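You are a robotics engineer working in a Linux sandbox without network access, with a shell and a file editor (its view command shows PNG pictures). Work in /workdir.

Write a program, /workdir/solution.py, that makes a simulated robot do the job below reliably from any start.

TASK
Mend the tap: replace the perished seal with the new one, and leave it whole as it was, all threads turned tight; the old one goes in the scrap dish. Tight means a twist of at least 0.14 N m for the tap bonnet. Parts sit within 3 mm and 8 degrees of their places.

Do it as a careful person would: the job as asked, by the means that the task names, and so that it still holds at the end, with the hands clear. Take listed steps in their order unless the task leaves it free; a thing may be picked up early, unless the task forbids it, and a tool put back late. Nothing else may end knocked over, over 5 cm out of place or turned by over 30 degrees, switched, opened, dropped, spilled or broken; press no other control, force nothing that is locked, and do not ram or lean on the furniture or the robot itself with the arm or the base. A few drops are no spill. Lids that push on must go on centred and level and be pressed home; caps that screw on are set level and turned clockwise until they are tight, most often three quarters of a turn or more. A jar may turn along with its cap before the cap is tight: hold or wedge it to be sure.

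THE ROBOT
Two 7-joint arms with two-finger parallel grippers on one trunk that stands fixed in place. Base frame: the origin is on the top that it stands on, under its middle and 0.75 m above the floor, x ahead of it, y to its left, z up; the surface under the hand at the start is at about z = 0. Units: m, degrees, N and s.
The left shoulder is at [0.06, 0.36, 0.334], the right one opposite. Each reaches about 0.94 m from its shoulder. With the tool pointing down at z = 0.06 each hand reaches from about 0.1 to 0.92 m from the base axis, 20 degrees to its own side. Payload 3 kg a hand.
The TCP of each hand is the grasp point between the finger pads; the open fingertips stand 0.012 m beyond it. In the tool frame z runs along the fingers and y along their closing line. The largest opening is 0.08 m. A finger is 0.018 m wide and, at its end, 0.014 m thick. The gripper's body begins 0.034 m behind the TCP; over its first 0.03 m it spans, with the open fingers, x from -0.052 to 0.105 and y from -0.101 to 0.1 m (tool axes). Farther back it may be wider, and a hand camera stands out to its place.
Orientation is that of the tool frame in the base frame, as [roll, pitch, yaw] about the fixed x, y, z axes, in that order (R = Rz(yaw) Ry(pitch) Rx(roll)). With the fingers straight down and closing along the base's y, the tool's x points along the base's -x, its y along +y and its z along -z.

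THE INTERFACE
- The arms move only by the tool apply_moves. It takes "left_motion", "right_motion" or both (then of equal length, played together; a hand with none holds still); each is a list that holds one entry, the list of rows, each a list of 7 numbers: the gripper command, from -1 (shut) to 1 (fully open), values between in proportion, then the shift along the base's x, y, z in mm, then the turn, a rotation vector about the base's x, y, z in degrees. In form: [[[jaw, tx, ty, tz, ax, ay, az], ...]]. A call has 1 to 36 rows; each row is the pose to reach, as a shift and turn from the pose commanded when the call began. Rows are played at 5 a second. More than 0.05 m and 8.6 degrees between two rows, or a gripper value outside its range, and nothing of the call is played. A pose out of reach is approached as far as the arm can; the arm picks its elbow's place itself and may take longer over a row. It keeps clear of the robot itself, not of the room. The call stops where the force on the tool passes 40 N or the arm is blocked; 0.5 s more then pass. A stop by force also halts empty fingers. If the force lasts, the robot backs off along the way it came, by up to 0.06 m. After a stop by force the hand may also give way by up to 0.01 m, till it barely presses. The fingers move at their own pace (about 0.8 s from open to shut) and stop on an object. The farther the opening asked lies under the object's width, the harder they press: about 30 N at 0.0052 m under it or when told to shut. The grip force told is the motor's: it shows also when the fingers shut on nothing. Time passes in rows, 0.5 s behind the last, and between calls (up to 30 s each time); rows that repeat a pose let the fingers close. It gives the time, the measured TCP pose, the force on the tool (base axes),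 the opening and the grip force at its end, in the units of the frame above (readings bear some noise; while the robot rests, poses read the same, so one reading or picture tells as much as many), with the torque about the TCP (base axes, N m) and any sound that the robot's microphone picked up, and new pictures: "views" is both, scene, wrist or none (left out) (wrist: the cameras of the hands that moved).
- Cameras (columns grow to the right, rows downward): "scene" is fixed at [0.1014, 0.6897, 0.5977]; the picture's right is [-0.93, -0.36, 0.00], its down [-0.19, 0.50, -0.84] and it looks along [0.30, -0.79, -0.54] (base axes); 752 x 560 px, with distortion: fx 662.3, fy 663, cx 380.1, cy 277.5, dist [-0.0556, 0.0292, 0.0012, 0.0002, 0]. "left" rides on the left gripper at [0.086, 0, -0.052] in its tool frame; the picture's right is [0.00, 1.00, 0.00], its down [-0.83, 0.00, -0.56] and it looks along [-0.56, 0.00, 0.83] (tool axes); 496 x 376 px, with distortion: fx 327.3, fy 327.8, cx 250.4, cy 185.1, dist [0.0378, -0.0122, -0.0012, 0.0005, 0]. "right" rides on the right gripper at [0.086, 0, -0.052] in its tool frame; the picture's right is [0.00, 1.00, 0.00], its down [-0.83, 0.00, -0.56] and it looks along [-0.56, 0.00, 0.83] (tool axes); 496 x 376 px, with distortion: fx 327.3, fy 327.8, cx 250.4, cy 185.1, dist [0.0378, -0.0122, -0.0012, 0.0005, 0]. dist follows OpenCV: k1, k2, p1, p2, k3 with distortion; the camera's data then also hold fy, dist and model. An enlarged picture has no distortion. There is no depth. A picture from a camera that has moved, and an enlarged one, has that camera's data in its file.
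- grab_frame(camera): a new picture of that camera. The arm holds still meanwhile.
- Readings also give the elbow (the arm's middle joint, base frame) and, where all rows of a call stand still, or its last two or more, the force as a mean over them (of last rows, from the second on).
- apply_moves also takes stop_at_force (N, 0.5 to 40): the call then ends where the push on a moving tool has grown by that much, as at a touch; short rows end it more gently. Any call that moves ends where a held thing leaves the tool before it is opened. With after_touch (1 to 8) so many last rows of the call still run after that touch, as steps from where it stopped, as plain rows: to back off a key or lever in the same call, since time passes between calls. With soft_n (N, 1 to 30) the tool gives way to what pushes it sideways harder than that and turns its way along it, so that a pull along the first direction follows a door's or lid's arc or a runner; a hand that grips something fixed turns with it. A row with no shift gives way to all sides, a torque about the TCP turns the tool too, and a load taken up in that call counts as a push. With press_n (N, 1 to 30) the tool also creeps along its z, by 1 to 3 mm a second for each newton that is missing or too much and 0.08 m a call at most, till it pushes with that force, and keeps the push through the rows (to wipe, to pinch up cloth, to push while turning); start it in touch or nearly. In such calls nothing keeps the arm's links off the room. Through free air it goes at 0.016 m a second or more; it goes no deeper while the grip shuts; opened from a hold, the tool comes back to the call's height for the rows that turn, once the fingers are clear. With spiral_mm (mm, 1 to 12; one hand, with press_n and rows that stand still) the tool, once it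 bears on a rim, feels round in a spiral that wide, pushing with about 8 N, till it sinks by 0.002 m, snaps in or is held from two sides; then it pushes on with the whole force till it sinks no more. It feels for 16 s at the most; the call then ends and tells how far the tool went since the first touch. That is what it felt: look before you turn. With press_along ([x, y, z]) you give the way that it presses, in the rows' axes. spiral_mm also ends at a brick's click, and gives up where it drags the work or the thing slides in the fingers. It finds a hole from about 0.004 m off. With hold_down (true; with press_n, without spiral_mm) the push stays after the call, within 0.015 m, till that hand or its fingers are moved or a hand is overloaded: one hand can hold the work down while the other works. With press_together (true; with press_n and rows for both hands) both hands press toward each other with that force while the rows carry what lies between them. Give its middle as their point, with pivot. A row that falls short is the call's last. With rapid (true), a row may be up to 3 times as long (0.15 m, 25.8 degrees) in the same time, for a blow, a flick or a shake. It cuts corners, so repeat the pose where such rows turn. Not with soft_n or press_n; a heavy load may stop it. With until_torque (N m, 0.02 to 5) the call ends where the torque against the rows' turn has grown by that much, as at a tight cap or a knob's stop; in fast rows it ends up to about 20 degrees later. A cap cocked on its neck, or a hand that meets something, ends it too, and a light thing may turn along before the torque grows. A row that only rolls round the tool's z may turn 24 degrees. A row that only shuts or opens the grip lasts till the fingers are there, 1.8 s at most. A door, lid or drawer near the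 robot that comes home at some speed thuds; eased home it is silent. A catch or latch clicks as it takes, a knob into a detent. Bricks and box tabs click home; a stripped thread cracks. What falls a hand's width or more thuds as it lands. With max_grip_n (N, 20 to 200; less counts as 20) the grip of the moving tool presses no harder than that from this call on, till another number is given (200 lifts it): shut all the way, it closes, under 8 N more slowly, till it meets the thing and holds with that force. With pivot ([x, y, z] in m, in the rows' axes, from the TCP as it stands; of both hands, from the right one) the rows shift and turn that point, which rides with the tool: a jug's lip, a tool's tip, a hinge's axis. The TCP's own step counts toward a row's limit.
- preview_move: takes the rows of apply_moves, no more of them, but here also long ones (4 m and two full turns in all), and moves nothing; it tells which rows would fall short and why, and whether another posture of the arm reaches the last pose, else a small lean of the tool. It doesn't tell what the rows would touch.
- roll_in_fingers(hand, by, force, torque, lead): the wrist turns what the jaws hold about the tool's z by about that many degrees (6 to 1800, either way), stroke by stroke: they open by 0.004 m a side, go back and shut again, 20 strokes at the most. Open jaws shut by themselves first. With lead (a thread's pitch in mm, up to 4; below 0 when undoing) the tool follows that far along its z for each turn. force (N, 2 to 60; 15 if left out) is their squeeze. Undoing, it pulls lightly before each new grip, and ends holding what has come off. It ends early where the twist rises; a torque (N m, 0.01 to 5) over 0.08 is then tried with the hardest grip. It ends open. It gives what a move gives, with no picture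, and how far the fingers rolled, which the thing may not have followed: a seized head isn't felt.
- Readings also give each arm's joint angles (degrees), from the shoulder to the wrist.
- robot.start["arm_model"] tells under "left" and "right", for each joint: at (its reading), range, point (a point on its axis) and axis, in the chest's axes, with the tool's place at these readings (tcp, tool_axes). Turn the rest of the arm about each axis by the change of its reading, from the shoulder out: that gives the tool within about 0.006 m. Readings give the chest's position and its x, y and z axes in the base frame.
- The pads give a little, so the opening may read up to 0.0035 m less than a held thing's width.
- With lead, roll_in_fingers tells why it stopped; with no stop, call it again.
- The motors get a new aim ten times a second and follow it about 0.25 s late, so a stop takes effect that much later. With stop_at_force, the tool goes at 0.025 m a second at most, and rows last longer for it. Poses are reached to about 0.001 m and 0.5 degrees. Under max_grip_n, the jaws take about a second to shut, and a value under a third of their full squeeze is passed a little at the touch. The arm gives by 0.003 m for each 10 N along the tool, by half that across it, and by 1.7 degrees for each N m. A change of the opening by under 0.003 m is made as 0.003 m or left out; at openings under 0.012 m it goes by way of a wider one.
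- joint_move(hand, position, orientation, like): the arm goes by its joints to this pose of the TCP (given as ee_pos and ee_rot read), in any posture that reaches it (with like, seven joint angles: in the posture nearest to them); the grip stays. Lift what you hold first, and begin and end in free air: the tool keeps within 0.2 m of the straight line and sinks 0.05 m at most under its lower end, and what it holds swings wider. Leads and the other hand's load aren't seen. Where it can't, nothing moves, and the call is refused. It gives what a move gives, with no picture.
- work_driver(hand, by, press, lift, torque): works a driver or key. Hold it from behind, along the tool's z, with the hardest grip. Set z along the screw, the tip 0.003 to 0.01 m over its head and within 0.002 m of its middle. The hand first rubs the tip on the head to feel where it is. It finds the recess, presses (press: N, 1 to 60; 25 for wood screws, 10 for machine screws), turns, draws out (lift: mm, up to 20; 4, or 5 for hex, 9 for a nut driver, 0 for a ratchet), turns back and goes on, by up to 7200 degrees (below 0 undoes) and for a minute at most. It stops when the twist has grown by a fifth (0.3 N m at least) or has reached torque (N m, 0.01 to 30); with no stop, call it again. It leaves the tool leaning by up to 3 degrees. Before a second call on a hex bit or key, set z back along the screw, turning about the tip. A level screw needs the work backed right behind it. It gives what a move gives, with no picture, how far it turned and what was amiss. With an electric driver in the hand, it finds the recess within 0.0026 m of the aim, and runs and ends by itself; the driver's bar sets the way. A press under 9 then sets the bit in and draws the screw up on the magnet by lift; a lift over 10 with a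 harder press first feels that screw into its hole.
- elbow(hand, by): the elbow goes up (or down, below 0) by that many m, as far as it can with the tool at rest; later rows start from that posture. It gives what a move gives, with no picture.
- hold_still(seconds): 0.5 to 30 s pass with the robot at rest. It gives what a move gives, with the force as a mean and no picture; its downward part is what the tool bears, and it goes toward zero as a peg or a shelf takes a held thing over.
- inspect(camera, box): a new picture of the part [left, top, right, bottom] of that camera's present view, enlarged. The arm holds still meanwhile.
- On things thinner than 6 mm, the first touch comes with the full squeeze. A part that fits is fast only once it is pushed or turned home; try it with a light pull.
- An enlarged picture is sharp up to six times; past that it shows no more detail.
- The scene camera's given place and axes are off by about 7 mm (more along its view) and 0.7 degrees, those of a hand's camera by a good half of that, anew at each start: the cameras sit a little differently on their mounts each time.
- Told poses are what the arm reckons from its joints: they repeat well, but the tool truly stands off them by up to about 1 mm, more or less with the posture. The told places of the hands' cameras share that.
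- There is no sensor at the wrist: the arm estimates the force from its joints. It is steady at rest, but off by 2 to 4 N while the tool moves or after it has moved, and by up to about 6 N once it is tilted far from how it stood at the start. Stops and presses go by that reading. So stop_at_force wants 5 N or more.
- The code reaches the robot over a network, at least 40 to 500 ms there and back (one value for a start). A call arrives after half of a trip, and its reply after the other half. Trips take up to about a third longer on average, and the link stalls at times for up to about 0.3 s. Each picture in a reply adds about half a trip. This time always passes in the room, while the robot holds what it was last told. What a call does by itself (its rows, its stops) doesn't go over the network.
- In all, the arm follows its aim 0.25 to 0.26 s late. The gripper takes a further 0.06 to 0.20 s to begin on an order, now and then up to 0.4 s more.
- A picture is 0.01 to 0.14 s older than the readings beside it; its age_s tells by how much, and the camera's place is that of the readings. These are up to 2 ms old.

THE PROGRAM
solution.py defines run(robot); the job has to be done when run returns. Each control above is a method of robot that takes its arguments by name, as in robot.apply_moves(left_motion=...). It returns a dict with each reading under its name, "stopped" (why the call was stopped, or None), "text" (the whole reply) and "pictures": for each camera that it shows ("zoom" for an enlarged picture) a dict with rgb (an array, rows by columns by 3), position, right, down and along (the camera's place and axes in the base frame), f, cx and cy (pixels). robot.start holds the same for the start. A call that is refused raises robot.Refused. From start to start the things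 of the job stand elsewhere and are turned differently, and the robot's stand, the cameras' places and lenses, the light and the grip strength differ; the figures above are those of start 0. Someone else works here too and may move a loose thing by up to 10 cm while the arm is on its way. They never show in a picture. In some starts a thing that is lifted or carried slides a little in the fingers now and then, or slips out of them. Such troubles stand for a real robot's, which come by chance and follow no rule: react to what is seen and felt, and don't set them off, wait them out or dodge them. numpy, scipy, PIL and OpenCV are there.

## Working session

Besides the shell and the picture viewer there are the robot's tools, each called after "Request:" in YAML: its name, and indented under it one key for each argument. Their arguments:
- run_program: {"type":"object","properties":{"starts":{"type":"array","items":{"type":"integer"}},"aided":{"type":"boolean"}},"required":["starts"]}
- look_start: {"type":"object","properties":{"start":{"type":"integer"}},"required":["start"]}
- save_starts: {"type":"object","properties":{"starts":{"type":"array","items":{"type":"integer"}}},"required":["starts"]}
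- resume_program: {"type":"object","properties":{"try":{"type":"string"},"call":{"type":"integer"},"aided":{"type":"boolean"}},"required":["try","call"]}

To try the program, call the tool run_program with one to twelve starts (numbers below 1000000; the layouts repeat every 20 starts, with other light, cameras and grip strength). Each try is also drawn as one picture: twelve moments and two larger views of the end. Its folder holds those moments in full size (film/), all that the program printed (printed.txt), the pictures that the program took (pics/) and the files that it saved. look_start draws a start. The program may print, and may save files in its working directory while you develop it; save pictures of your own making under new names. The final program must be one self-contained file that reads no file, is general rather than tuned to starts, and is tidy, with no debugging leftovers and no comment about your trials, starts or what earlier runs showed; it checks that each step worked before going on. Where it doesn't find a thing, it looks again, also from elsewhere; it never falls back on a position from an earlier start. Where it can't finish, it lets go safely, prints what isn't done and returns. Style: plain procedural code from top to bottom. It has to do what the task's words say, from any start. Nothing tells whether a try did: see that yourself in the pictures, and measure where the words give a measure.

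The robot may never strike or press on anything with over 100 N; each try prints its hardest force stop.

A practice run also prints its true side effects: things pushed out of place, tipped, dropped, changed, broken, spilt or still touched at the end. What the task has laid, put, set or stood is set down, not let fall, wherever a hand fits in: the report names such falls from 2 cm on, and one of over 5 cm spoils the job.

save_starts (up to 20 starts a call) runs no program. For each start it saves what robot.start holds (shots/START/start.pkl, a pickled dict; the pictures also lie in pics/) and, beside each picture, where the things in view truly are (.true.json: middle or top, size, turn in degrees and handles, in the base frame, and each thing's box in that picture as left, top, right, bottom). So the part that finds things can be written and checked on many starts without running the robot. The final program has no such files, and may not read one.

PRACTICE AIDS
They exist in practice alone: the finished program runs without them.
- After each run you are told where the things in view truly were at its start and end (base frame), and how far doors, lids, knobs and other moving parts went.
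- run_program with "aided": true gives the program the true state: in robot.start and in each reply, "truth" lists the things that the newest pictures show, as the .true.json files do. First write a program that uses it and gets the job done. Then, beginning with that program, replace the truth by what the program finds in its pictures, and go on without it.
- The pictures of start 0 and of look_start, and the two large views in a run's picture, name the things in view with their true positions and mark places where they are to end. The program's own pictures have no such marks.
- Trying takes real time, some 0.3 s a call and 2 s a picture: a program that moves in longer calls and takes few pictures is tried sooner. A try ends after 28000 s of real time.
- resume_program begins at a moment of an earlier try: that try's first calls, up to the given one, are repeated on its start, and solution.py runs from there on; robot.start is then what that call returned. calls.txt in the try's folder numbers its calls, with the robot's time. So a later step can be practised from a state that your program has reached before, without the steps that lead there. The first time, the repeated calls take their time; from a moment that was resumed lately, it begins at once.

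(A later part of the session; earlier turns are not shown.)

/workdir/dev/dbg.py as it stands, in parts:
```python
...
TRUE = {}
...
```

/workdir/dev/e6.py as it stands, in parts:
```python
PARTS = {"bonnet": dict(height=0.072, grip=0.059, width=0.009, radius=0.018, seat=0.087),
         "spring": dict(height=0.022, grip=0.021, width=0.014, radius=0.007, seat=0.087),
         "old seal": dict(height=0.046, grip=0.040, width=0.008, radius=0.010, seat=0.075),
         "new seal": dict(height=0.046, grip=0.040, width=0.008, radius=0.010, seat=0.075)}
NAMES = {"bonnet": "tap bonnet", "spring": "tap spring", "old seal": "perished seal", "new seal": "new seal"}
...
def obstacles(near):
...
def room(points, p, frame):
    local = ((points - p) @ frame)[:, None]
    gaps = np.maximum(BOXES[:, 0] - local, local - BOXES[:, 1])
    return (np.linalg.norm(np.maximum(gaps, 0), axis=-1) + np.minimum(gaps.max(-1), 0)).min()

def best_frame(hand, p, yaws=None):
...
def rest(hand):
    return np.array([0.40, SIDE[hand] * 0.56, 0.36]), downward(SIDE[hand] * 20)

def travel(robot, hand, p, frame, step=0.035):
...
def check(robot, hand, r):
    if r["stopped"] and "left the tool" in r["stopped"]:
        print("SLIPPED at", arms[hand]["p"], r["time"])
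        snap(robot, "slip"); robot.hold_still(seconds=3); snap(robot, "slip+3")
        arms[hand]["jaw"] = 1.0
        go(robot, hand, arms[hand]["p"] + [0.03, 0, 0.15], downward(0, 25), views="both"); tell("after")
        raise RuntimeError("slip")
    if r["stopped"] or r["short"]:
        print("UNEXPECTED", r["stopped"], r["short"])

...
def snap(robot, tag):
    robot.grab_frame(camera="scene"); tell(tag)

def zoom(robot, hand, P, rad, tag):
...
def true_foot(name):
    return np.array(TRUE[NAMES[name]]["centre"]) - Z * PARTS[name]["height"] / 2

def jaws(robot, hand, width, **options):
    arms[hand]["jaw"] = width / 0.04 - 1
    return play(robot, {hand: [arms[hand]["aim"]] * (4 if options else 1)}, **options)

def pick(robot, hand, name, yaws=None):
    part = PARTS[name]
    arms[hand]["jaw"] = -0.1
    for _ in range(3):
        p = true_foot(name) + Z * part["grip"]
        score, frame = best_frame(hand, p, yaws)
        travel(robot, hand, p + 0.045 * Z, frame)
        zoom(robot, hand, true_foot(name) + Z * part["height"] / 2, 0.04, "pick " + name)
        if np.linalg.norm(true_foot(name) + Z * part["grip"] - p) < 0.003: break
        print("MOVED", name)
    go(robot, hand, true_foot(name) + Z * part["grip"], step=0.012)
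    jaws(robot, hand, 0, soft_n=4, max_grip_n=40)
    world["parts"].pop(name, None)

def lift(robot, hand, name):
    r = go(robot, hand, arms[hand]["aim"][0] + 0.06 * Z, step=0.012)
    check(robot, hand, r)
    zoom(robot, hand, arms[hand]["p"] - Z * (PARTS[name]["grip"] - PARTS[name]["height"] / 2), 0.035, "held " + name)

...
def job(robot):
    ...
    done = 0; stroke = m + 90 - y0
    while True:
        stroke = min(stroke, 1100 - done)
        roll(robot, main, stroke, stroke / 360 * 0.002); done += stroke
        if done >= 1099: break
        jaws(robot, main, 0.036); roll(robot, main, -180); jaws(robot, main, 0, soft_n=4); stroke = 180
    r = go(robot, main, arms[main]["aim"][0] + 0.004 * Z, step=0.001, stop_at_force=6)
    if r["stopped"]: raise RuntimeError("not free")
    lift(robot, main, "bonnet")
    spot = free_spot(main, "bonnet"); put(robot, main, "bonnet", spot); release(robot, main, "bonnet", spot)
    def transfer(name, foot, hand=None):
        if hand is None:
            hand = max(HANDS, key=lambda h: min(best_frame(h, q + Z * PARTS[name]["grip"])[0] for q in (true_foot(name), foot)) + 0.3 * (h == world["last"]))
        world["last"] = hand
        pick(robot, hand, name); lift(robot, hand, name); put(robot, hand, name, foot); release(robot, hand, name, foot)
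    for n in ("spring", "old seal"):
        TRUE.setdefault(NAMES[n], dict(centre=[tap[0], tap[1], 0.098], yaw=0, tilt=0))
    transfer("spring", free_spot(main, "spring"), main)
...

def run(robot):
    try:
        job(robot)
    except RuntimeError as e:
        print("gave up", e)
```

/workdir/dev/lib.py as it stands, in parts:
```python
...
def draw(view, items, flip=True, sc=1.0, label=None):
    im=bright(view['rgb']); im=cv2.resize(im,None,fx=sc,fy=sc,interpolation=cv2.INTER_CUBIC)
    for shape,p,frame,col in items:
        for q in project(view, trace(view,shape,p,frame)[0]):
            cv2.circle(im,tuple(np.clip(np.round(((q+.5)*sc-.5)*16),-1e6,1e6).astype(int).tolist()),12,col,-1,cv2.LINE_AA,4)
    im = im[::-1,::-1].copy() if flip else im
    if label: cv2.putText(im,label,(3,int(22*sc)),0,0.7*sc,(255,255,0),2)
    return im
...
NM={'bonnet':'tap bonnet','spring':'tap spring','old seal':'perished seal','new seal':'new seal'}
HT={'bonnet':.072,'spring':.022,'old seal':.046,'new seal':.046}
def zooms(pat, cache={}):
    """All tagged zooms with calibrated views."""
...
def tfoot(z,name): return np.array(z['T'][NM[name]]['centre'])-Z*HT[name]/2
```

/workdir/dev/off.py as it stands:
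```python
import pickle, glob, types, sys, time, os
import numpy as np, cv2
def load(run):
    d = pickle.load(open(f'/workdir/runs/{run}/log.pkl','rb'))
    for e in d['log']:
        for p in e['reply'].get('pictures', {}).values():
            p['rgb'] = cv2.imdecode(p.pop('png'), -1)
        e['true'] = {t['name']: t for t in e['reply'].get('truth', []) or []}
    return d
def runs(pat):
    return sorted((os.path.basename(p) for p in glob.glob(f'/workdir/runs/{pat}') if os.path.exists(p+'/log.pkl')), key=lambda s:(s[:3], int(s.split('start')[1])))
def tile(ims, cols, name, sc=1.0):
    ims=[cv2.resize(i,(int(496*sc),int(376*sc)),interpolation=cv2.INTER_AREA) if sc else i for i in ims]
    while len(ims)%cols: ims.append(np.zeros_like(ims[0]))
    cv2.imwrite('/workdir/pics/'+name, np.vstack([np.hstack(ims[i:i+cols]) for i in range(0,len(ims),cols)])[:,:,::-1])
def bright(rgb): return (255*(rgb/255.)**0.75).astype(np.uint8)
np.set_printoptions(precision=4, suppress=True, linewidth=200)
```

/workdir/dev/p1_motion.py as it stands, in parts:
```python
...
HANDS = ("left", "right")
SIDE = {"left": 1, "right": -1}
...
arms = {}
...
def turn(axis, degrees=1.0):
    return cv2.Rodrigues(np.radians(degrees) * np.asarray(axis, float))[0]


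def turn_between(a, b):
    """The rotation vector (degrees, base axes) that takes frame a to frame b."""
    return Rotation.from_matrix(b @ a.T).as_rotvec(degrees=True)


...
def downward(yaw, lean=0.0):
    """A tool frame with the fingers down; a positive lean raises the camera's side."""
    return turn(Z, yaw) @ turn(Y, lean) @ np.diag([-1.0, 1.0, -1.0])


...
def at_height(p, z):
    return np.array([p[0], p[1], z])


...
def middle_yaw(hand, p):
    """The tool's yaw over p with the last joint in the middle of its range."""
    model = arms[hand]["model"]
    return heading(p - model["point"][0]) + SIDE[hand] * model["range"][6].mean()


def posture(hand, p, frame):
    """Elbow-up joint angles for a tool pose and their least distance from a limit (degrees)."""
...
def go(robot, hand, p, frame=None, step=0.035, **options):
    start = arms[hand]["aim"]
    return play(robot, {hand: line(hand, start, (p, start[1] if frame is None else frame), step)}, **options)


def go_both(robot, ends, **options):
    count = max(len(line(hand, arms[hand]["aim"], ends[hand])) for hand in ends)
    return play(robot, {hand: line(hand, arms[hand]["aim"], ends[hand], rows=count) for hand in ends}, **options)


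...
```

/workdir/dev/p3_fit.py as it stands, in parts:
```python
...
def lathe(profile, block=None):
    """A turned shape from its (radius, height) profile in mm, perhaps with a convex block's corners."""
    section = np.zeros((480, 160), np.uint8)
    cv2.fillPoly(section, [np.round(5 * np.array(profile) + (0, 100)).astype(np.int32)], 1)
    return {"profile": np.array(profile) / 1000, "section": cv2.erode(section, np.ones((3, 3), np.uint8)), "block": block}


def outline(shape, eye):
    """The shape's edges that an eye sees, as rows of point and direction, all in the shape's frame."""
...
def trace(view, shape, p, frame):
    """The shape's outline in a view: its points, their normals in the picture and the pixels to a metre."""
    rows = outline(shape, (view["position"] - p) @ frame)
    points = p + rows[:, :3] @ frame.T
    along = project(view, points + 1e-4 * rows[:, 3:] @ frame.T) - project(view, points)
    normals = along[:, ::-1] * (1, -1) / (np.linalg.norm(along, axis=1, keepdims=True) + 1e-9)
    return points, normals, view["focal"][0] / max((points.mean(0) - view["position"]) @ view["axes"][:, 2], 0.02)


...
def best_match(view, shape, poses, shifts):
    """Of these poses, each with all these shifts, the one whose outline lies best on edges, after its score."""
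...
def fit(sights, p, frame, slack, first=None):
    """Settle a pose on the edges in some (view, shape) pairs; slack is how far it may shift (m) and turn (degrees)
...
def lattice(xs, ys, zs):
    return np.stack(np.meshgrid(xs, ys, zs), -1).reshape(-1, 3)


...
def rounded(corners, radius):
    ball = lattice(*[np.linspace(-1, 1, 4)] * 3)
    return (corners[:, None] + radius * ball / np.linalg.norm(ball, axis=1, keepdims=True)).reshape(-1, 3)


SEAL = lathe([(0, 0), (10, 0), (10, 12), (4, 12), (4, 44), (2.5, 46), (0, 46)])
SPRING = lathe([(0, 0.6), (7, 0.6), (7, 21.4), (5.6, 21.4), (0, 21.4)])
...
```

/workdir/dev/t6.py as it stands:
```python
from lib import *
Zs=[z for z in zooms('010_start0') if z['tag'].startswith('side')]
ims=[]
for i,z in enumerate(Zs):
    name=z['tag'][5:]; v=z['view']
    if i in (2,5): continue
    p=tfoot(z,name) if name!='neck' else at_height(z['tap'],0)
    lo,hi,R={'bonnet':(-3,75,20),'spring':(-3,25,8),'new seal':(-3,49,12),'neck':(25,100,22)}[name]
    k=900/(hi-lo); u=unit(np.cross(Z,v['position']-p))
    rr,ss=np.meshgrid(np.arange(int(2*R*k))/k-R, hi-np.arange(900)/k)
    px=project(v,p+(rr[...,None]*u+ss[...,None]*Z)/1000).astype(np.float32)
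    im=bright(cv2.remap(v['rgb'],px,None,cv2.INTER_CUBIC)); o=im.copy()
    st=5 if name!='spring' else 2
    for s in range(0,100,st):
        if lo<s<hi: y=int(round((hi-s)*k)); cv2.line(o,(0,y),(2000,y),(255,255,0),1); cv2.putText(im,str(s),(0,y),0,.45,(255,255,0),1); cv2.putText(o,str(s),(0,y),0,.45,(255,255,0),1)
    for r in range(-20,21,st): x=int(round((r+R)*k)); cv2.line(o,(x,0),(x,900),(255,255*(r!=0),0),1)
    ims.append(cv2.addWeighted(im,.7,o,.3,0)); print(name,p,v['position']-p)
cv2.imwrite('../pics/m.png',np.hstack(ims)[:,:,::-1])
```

View /workdir/pics/m.png

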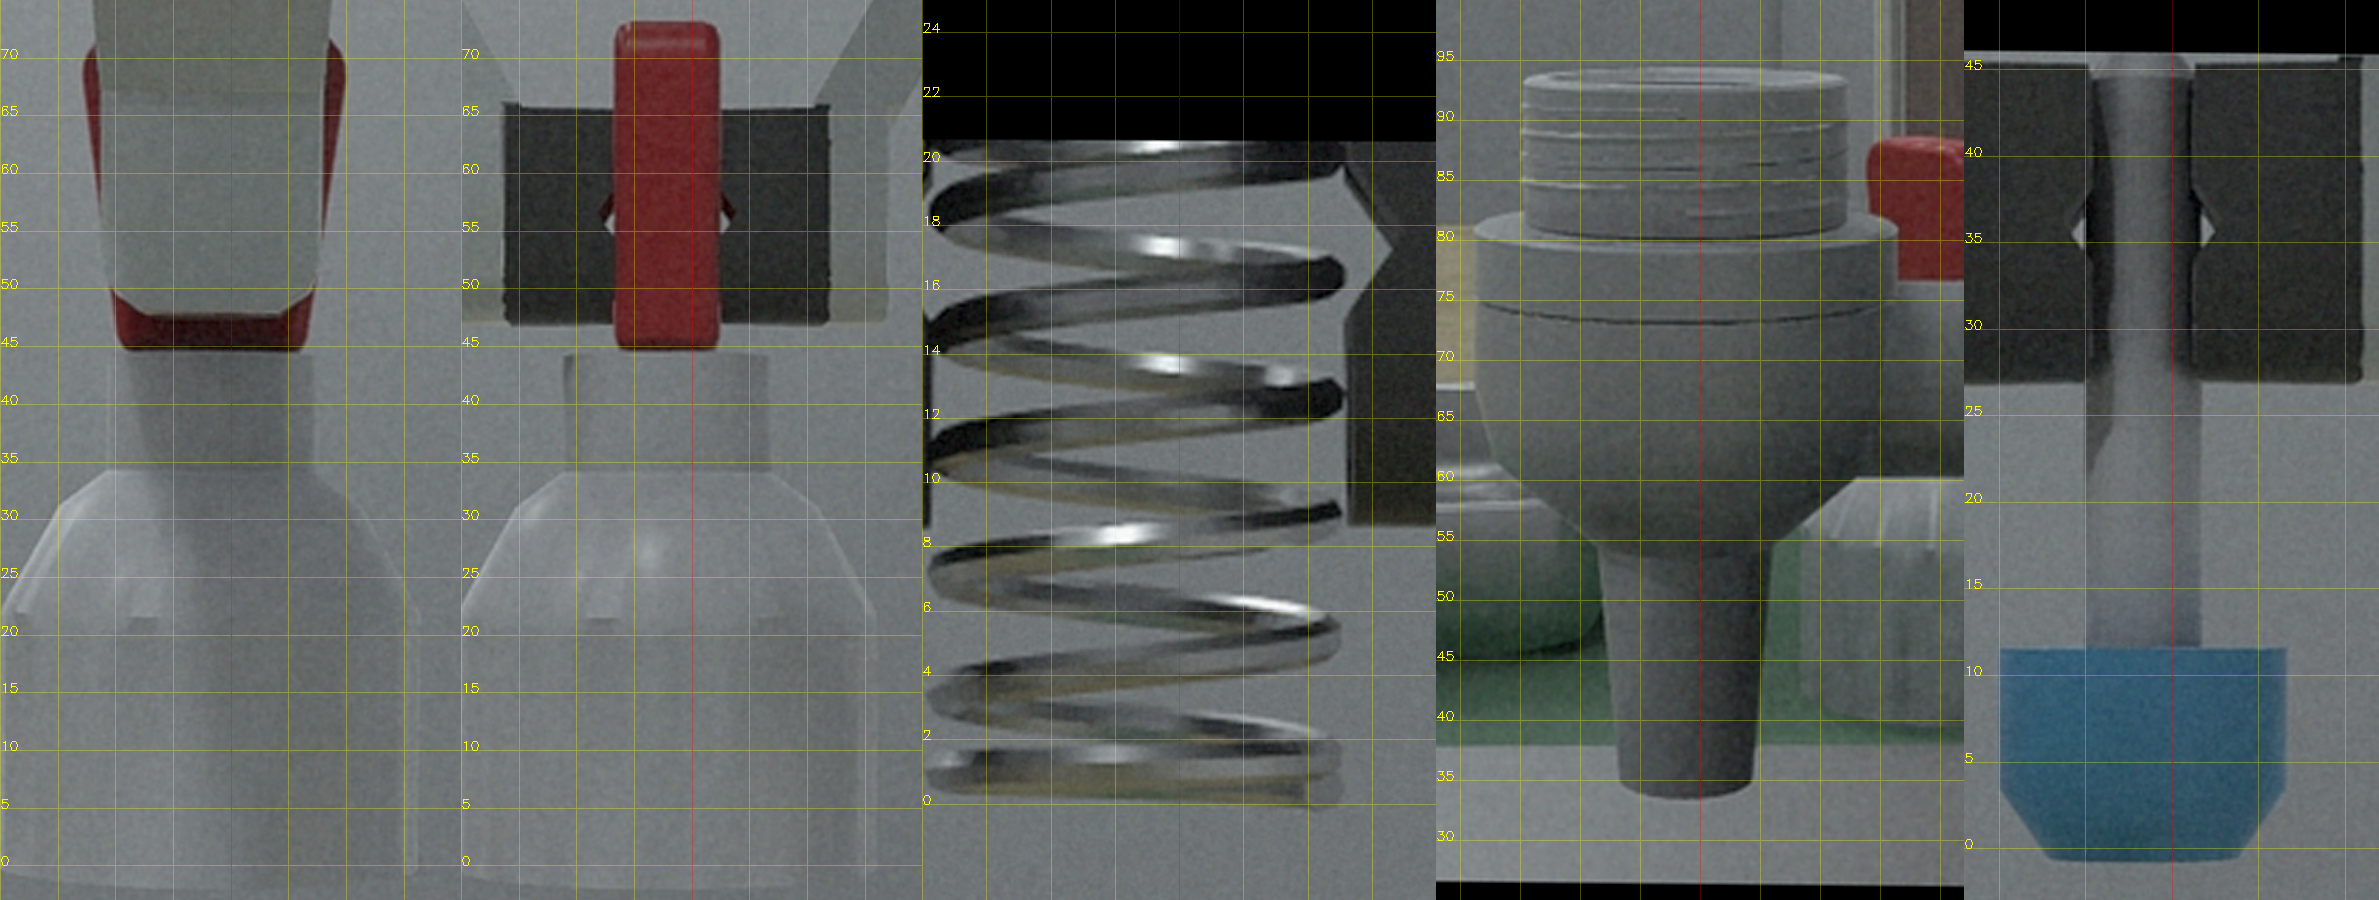

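```bash
cd /workdir/dev && sed -i 's/if i in (2,5): continue/if i not in (2,5): continue\n    print(z["opening"])/; s/np.hstack(ims)\[/cv2.resize(np.hstack(ims),None,fx=.6,fy=.6,interpolation=cv2.INTER_AREA)[/' t6.py && python3 t6.py
```

```text
0.08
spring [0.42  0.12  0.309] [ 0.0004 -0.3089  0.0064]
0.0338
new seal [0.418 0.12  0.291] [ 0.0037 -0.309   0.0172]
```

View /workdir/pics/m.png

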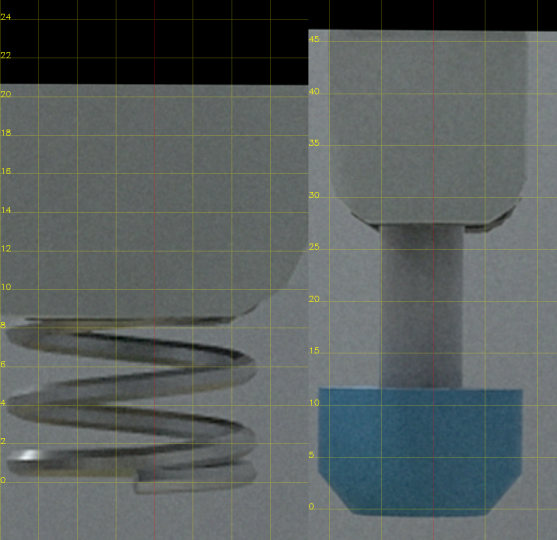

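```bash
cd /workdir/dev && python3 - <<'EOF'
s=open('p3_fit.py').read()
a=s.index('SEAL = lathe')
s=s[:a]+'''SEAL = lathe([(0, 0), (7, 0), (10, 4), (10, 12), (4, 12), (4, 45), (3, 46), (0, 46)])
SPRING = lathe([(0, 0.3), (6.5, 0.3), (6.5, 21.7), (0, 21.7)])
BONNET = lathe([(0, 0), (17.7, 0), (17.7, 21.5), (13, 31), (9, 34), (9, 44), (0, 44)],
               rounded(np.vstack([lattice([-x, x], [-0.003, 0.003], [s]) for x, s in ((0.0068, 0.0462), (0.0097, 0.0685), (0.0085, 0.0705))]), 0.0015))
NECK = lathe([(0, -0.5), (17.5, -0.5), (17.5, 6), (13.4, 6), (13.4, 18), (10.5, 18), (10.5, 6), (0, 6)])
'''
s=s.replace('''    rows = outline(shape, (view["position"] - p) @ frame)
''','''    squeeze = np.array([1, shape.get("squeeze", 1), 1])
    rows = outline(shape, (view["position"] - p) @ frame / squeeze) * np.tile(squeeze, 2)
''')
open('p3_fit.py','w').write(s)
EOF
cat > t7.py <<'EOF'
from lib import *
Zs=zooms('008*')
g=np.arange(-5,5.1,.5)/1000
res={}
for z in Zs:
    kind,name=z['tag'].split(' ',1); v=z['view']
    jobs=[]
    if kind in('pick','done'):
        p=tfoot(z,name)
        if z['T'][NM[name]]['tilt']>2: continue
        if np.linalg.norm((p-z['p'])[:2])>.02: continue
        if p[2]<.05 or name=='bonnet': jobs.append((name+(' tap' if p[2]>.05 else ''),{'bonnet':BONNET,'spring':SPRING}.get(name,SEAL),p))
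        else: jobs.append(('neck '+z['tag'],NECK,at_height(z['tap'],.075)))
    if kind=='target' and np.linalg.norm((z['tap']-z['p'])[:2])<.02: jobs.append(('neck '+z['tag'],NECK,at_height(z['tap'],.075)))
    for key,sh,p in jobs:
        f=turn(Z,z['T']['tap bonnet']['yaw'])
        s,q0,_=best_match(v,sh,[(p,f)],lattice(g,g,[0]))
        q,f2,sup=fit([(v,sh)],p,f,[.01,.01,.00001,.01,.01,5],q0)
        q3,f3,sup3=fit([(v,sh)],p,f,[.01,.01,.01,.01,.01,5],q0)
        res.setdefault(key,[]).append(np.r_[s,sup,1000*((q-p)@z['frame'])[:2],turn_between(f,f2)[2],1000*(q3-p)@z['frame']])
for k,a in res.items():
    a=np.array(a); print(f'{k:22}',len(a),'med',np.median(a,0).round(2),'sd',a.std(0)[2:].round(2),'min',a.min(0)[:2].round(2))
EOF
python3 t7.py
```

```text
bonnet tap             21 med [ 0.52  0.45 -0.42  0.13  0.4   1.56  0.14 -2.8 ] sd [0.45 0.35 0.56 0.64 0.39 0.73] min [0.44 0.37]
bonnet                 21 med [ 0.6   0.45 -0.2   0.19 -0.06  2.11 -0.07 -3.74] sd [0.38 0.49 0.33 0.6  0.46 0.7 ] min [0.56 0.36]
neck pick spring       12 med [ 0.46  0.49  0.16 -0.05 -0.03  0.95 -0.03 -1.15] sd [0.59 0.32 0.03 0.95 0.31 0.83] min [0.41 0.42]
spring                 18 med [ 0.64  0.65 -0.65  0.12  0.01 -3.26  0.04  2.77] sd [0.47 0.72 0.   1.08 0.71 1.11] min [0.55 0.49]
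neck pick old seal     9 med [ 0.47  0.52  0.34 -0.24 -0.05  1.11 -0.21 -1.23] sd [0.35 0.21 0.01 0.55 0.24 0.48] min [0.41 0.46]
old seal               9 med [ 0.62  0.71 -0.38 -0.06  0.02 -1.17 -0.06  0.89] sd [0.47 0.38 0.01 0.54 0.38 0.55] min [0.57 0.6 ]
new seal               9 med [ 0.65  0.76 -0.08 -0.12 -0.02  0.56 -0.12 -0.41] sd [0.67 0.68 0.01 0.67 0.67 0.43] min [0.6  0.71]
neck target new seal   9 med [ 0.54  0.61  0.4  -0.18 -0.04  0.81 -0.19 -0.81] sd [0.5  0.38 0.02 0.49 0.39 0.32] min [0.47 0.55]
neck done new seal     8 med [ 0.47  0.53  0.39  0.04 -0.05  0.87  0.03 -0.75] sd [0.63 0.29 0.02 0.71 0.29 0.48] min [0.41 0.45]
neck target spring     9 med [ 0.49  0.52  0.14 -0.22 -0.05  0.9  -0.24 -1.17] sd [0.65 0.3  0.02 0.92 0.3  0.67] min [0.42 0.45]
neck done spring       9 med [ 0.46  0.5   0.38 -0.09 -0.05  1.15 -0.13 -1.32] sd [0.75 0.22 0.02 1.08 0.24 0.68] min [0.42 0.43]
neck target bonnet     9 med [ 0.47  0.53  0.38 -0.02 -0.03  0.85 -0.05 -1.15] sd [0.8  0.35 0.04 1.11 0.36 0.91] min [0.41 0.43]
```

```bash
cd /workdir/dev && cat > t8.py <<'EOF'
from lib import *
Zs=zooms('008*')
def mk(kind,x):
    if kind=='bonnet': return lathe([(0,x[0]),(x[1],x[0]),(x[2],x[3]),(x[4],31),(x[5],34),(x[5],x[6]),(0,x[6])],rounded(np.vstack([lattice([-a/1e3,a/1e3],[-x[7]/1e3,x[7]/1e3],[s/1e3]) for a,s in ((x[8],46.2),(x[9],68.5),(x[9]-1.2,70.5))]),.0015))
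    if kind=='seal': return lathe([(0,0),(x[0],0),(x[1],x[2]),(x[1],x[3]),(x[4],x[3]),(x[4],x[5]),(3,46),(0,46)])
    if kind=='spring': return lathe([(0,x[0]),(x[1],x[0]),(x[2],x[3]),(0,x[3])])
    if kind=='neck': return lathe([(0,x[0]),(x[1],x[0]),(x[1],x[2]),(x[3],x[2]),(x[3],18),(x[4],18),(x[4],x[5]),(0,x[5])])
X0={'bonnet':[0,18,18,21.5,13,9,44,3,6.8,9.7],'seal':[7,10,4,12,4,45],'spring':[.3,6.4,6.4,21.7],'neck':[-.5,17.5,6,13.4,10.5,6]}
g=np.arange(-3,3.1,.5)/1000
for kind,x in X0.items():
    J=[]
    for z in Zs:
        k,name=z['tag'].split(' ',1)
        if kind=='neck':
            if z['tag'] in('target new seal','done new seal'): J.append((z,at_height(z['tap'],.075)))
        elif k in('pick','done') and kind in name and z['T'][NM[name]]['tilt']<2:
            p=tfoot(z,name)
            if (p[2]<.05 or (kind=='bonnet' and k=='pick')) and np.linalg.norm((p-z['p'])[:2])<.02: J.append((z,p))
    J=J[::max(1,len(J)//12)]; x=np.array(x,float)
    F=[best_match(z['view'],mk(kind,x),[(p,turn(Z,z['T']['tap bonnet']['yaw']))],lattice(g,g,[0]))[1:] for z,p in J]
    def val(x): return np.mean([fit([(z['view'],mk(kind,x))],p,f,[.01,.01,.0001,.01,.01,5],q)[2] for (z,p),(q,f) in zip(J,F)])
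    b=b0=val(x)
    for st in (.5,.3,.15):
        for i in range(len(x)):
            for sg in (1,-1):
                y=x.copy(); y[i]+=sg*st; w=val(y)
                if w>b+.001: x,b=y,w; break
    print(kind,len(J),round(b0,3),round(b,3),x.round(2))
EOF
time python3 t8.py
```

```text
bonnet 17 0.565 0.7 [-0.5  18.2  18.35 21.65 13.3   9.15 44.3   3.    6.8  10.  ]
seal 18 0.738 0.739 [ 7.  10.   4.3 12.   4.  45. ]
spring 18 0.68 0.769 [ 0.95  6.4   6.4  21.2 ]
neck 18 0.566 0.605 [ 0.15 17.65  6.15 13.55 10.5   6.  ]
real	0m59.776s
user	0m58.201s
sys	0m0.907s
```

```bash
cd /workdir/dev && python3 - <<'EOF'
s=open('p3_fit.py').read()
a=s.index('SEAL = lathe')
s=s[:a]+'''SEAL = lathe([(0, 0), (7, 0), (10, 4.2), (10, 12), (4, 12), (4, 45), (3, 46), (0, 46)])
SPRING = lathe([(0, 0.8), (6.4, 0.8), (6.4, 21.2), (0, 21.2)])
HANDLE = np.vstack([lattice([-x, x], [-3, 3], [s]) for x, s in ((6.8, 46.2), (10, 68.5), (8.8, 70.5))]) / 1000
BONNET = lathe([(0, 0), (18.2, 0), (18.3, 21.6), (13.3, 31), (9.1, 34), (9.1, 44.2), (0, 44.2)], rounded(HANDLE, 0.0015))
NECK = lathe([(0, 0), (17.6, 0), (17.6, 6.1), (13.5, 6.1), (13.5, 18), (10.5, 18), (10.5, 6), (0, 6)])
'''
open('p3_fit.py','w').write(s)
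EOF
python3 t7.py | cut -c1-150 | head -8
cat > t9.py <<'EOF'
from lib import *
Zs=zooms('008*')
GR={'bonnet':.059,'spring':.021,'old seal':.04,'new seal':.04}
res={}; ims=[]
for z in Zs:
    kind,name=z['tag'].split(' ',1); v=z['view']
    if kind!='held' or z['opening']<.003: continue
    f=z['frame']@np.diag([-1,1,-1]); sh={'bonnet':BONNET,'spring':SPRING}.get(name,SEAL)
    t=time.time()
    shifts=lattice(np.arange(-5,5.1,.5),[0],np.arange(-6,6.1,.5))@f.T/1000
    poses=[(z['p']-GR[name]*g[:,2],g) for g in [f@turn(Y,a) for a in (0,)]]
    ks=np.arange(.7,.96,.03) if 'seal' in name else [1]
    s,q0,f0,k=max((best_match(v,{**sh,'squeeze':k},poses,shifts)+(k,) for k in ks),key=lambda a:a[0])
    sh={**sh,'squeeze':k}
    q,f2,sup=fit([(v,sh)],poses[0][0],f0,[.003,.0005,.003,.3,1,1],q0)
    c=q+f2[:,2]*HT[name]/2; T=z['T'][NM[name]]
    err=1000*(c-T['centre'])@z['frame']
    res.setdefault(name,[]).append(np.r_[s,sup,err,turn_between(f,f2)@f[:,1],k,1000*z['opening']])
    if np.abs(err).max()>1.7: ims.append(draw(v,[(sh,q,f2,(255,255,0))],label=f"{z['run'][4:]} {err.round(1)}"))
for k,a in res.items():
    a=np.array(a); print(f'{k:10}',len(a),'med',np.median(a,0).round(2),'sd',a.std(0)[2:].round(2),'min',a.min(0)[:2].round(2))
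    if 'seal' in k: print(a[:,-2:].T.round(2))
print(len(ims)); tile(ims[:10],5,'m.png',.7)
EOF
python3 t9.py
```

```text
bonnet tap             21 med [ 0.56  0.62 -0.38  0.11 -0.08 -0.22  0.12 -0.22] sd [0.46 0.36 0.48 0.55 0.36 0.4 ] min [0.46 0.53]
bonnet                 21 med [ 0.63  0.73 -0.31  0.09 -0.49 -0.03  0.06 -0.54] sd [0.39 0.47 0.52 0.52 0.46 0.42] min [0.61 0.64]
neck pick spring       12 med [ 0.46  0.55  0.15 -0.03 -0.04  0.6  -0.04 -0.63] sd [0.43 0.28 0.02 0.58 0.28 0.57] min [0.41 0.43]
spring                 18 med [ 0.66  0.78 -0.67  0.13  0.   -1.    0.1   0.24] sd [0.5  0.71 0.01 1.09 0.76 1.11] min [0.57 0.67]
neck pick old seal     9 med [ 0.48  0.57  0.29 -0.2  -0.04  0.68 -0.2  -0.49] sd [0.27 0.22 0.02 0.72 0.23 0.59] min [0.43 0.49]
old seal               9 med [ 0.62  0.71 -0.34 -0.06  0.02 -1.07 -0.05  0.71] sd [0.46 0.37 0.01 0.54 0.37 0.49] min [0.57 0.61]
new seal               9 med [ 0.65  0.76 -0.05 -0.12 -0.02  0.69 -0.12 -0.56] sd [0.67 0.68 0.01 0.66 0.66 0.4 ] min [0.59 0.7 ]
neck target new seal   9 med [ 0.55  0.63  0.46 -0.17 -0.02  0.38 -0.17 -0.04] sd [0.5  0.38 0.02 0.55 0.4  0.4 ] min [0.47 0.58]
bonnet     42 med [ 0.48  0.53  0.31  0.13 -1.05 -0.04  1.    8.6 ] sd [0.35 0.47 0.44 0.33 0.   0.07] min [0.41 0.44]
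spring     41 med [ 0.51  0.63 -3.44  0.13  1.15  0.1   1.   13.  ] sd [1.09 0.47 2.29 0.31 0.   0.13] min [0.43 0.54]
old seal   18 med [ 0.6   0.65  0.29  0.08 -1.18 -0.31  0.82  5.9 ] sd [0.6  0.49 0.24 0.18 0.01 0.1 ] min [0.51 0.56]
[[0.82 0.82 0.82 0.82 0.82 0.82 0.79 0.82 0.82 0.82 0.82 0.82 0.82 0.79 0.82 0.82 0.79 0.79]
 [5.9  5.9  6.1  6.1  5.9  5.9  5.9  5.9  5.7  5.7  5.8  5.8  5.9  5.9  5.9  5.9  5.8  5.8 ]]
new seal   16 med [ 0.56  0.65  0.7   0.12 -1.13 -0.22  0.82  5.85] sd [0.4  0.42 0.49 0.25 0.02 0.12] min [0.48 0.54]
[[0.79 0.79 0.85 0.82 0.82 0.82 0.82 0.82 0.82 0.82 0.82 0.82 0.76 0.82 0.82 0.82]
 [5.9  5.9  6.1  6.1  5.9  5.9  5.7  5.7  5.8  5.8  5.9  5.9  5.7  5.7  5.8  5.8 ]]
45
```

View /workdir/pics/m.png

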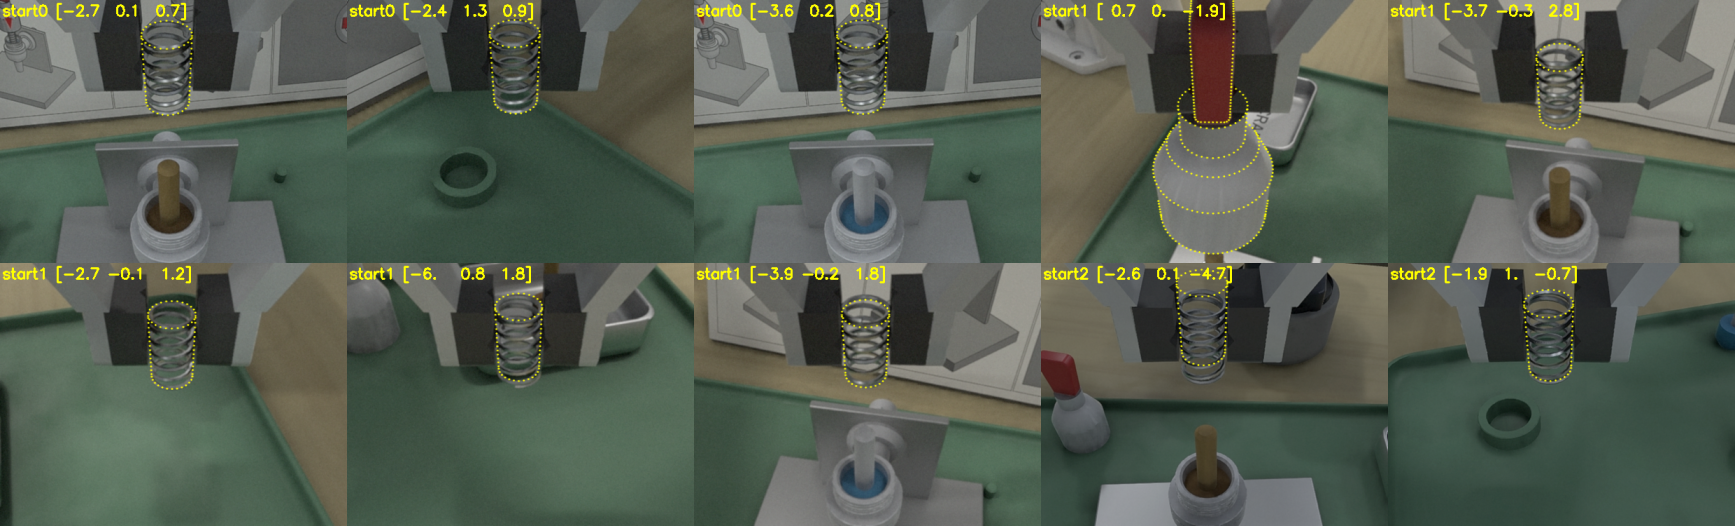

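```bash
cd /workdir && python3 - <<'EOF'
s=open('dev/e6.py').read()
a=s.index('    lift(robot, main, "bonnet")\n    spot'); b=s.index('def run(')
s=s[:a]+'''    rng = np.random.default_rng(int(abs(tap[0] * 1e4 + tap[1] * 1e6)))
    def toss(hand, name):
        go(robot, hand, at_height(arms[hand]["p"], 0.22), step=0.02)
        for _ in range(200):
            a = rng.uniform(-np.pi, np.pi); d = rng.uniform(0.03, 0.07 if name == "spring" else 0.16)
            p = at_height(tap + d * np.array([np.cos(a), np.sin(a), 0]), rng.uniform(0.08, 0.14) + PARTS[name]["grip"])
            f = downward(middle_yaw(hand, p) + rng.uniform(-80, 80), rng.uniform(10, 40))
            if posture(hand, p, f)[1] > 15 and room(obstacles(p + 1), p, f) > 0.012: break
        travel(robot, hand, p, f); jaws(robot, hand, 0.05); go(robot, hand, at_height(p, 0.25)); snap(robot, name)
    for n in ("spring", "old seal"):
        TRUE.setdefault(NAMES[n], dict(centre=[tap[0], tap[1], 0.098], yaw=0, tilt=0))
    toss(main, "bonnet")
    for name in ("spring", "old seal", "new seal"):
        hand = max(HANDS, key=lambda h: best_frame(h, true_foot(name) + Z * PARTS[name]["grip"])[0] + 0.3 * (h == main))
        pick(robot, hand, name); toss(hand, name)
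    go_both(robot, {h: (at_height(arms[h]['p'], 0.36), arms[h]["aim"][1]) for h in HANDS})
    go(robot, hand, *rest(hand))
    for h in HANDS: arms[h]["jaw"] = 1.0
    go_both(robot, {h: (np.array([0.36, SIDE[h]*0.17, 0.50]), downward(0, 30)) for h in HANDS}, views='wrist')
    robot.log[-1]["tag"] = "over all"
    for h in HANDS:
        zoom(robot, h, at_height(tap + SIDE[h] * 0.04 * Y, 0), 0.11, "tile spring")
        for name in PARTS: zoom(robot, h, np.array(TRUE[NAMES[name]]["centre"]), 0.06, "far " + name)
    go_both(robot, {h: rest(h) for h in HANDS})
    for name in PARTS:
        c = np.array(TRUE[NAMES[name]]["centre"])
        for _ in range(300):
            hand = HANDS[rng.integers(2)] if _ > 100 else hand
            p = c + (0.055 + 0.0002 * _) * Z; f = downward(middle_yaw(hand, p) + rng.uniform(-100, 100), rng.choice([0, 0, 45, 45, -25]))
            if posture(hand, p, f)[1] > 15 and room(obstacles(p + 1), p, f) > 0.015: break
        else: continue
        arms[hand]["jaw"] = 0.2
        travel(robot, hand, p, f); zoom(robot, hand, c, 0.055, "near " + name); robot.grab_frame(camera=hand); robot.log[-1]["tag"] = "wide " + name

'''+s[b:]
a=s.index('    if r["stopped"] and "left the tool" in r["stopped"]:\n        print("SLIPPED'); b=s.index('    if r["stopped"] or r["short"]:\n        print("UNEXP')
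s=s[:a]+s[b:]
s=s.replace('''        zoom(robot, hand, true_foot(name) + Z * part["height"] / 2, 0.04, "pick " + name)
''','''        robot.grab_frame(camera=hand)
''').replace('print("UNEXPECTED", r["stopped"], r["short"])','print("UNEXPECTED", str(r["stopped"])[:70], r["short"])')
open('dev/e9.py','w').write(s)
EOF
cat dev/p1_motion.py dev/p2_survey.py dev/e9.py dev/dbg.py > solution.py
```

```text
(no output)
```

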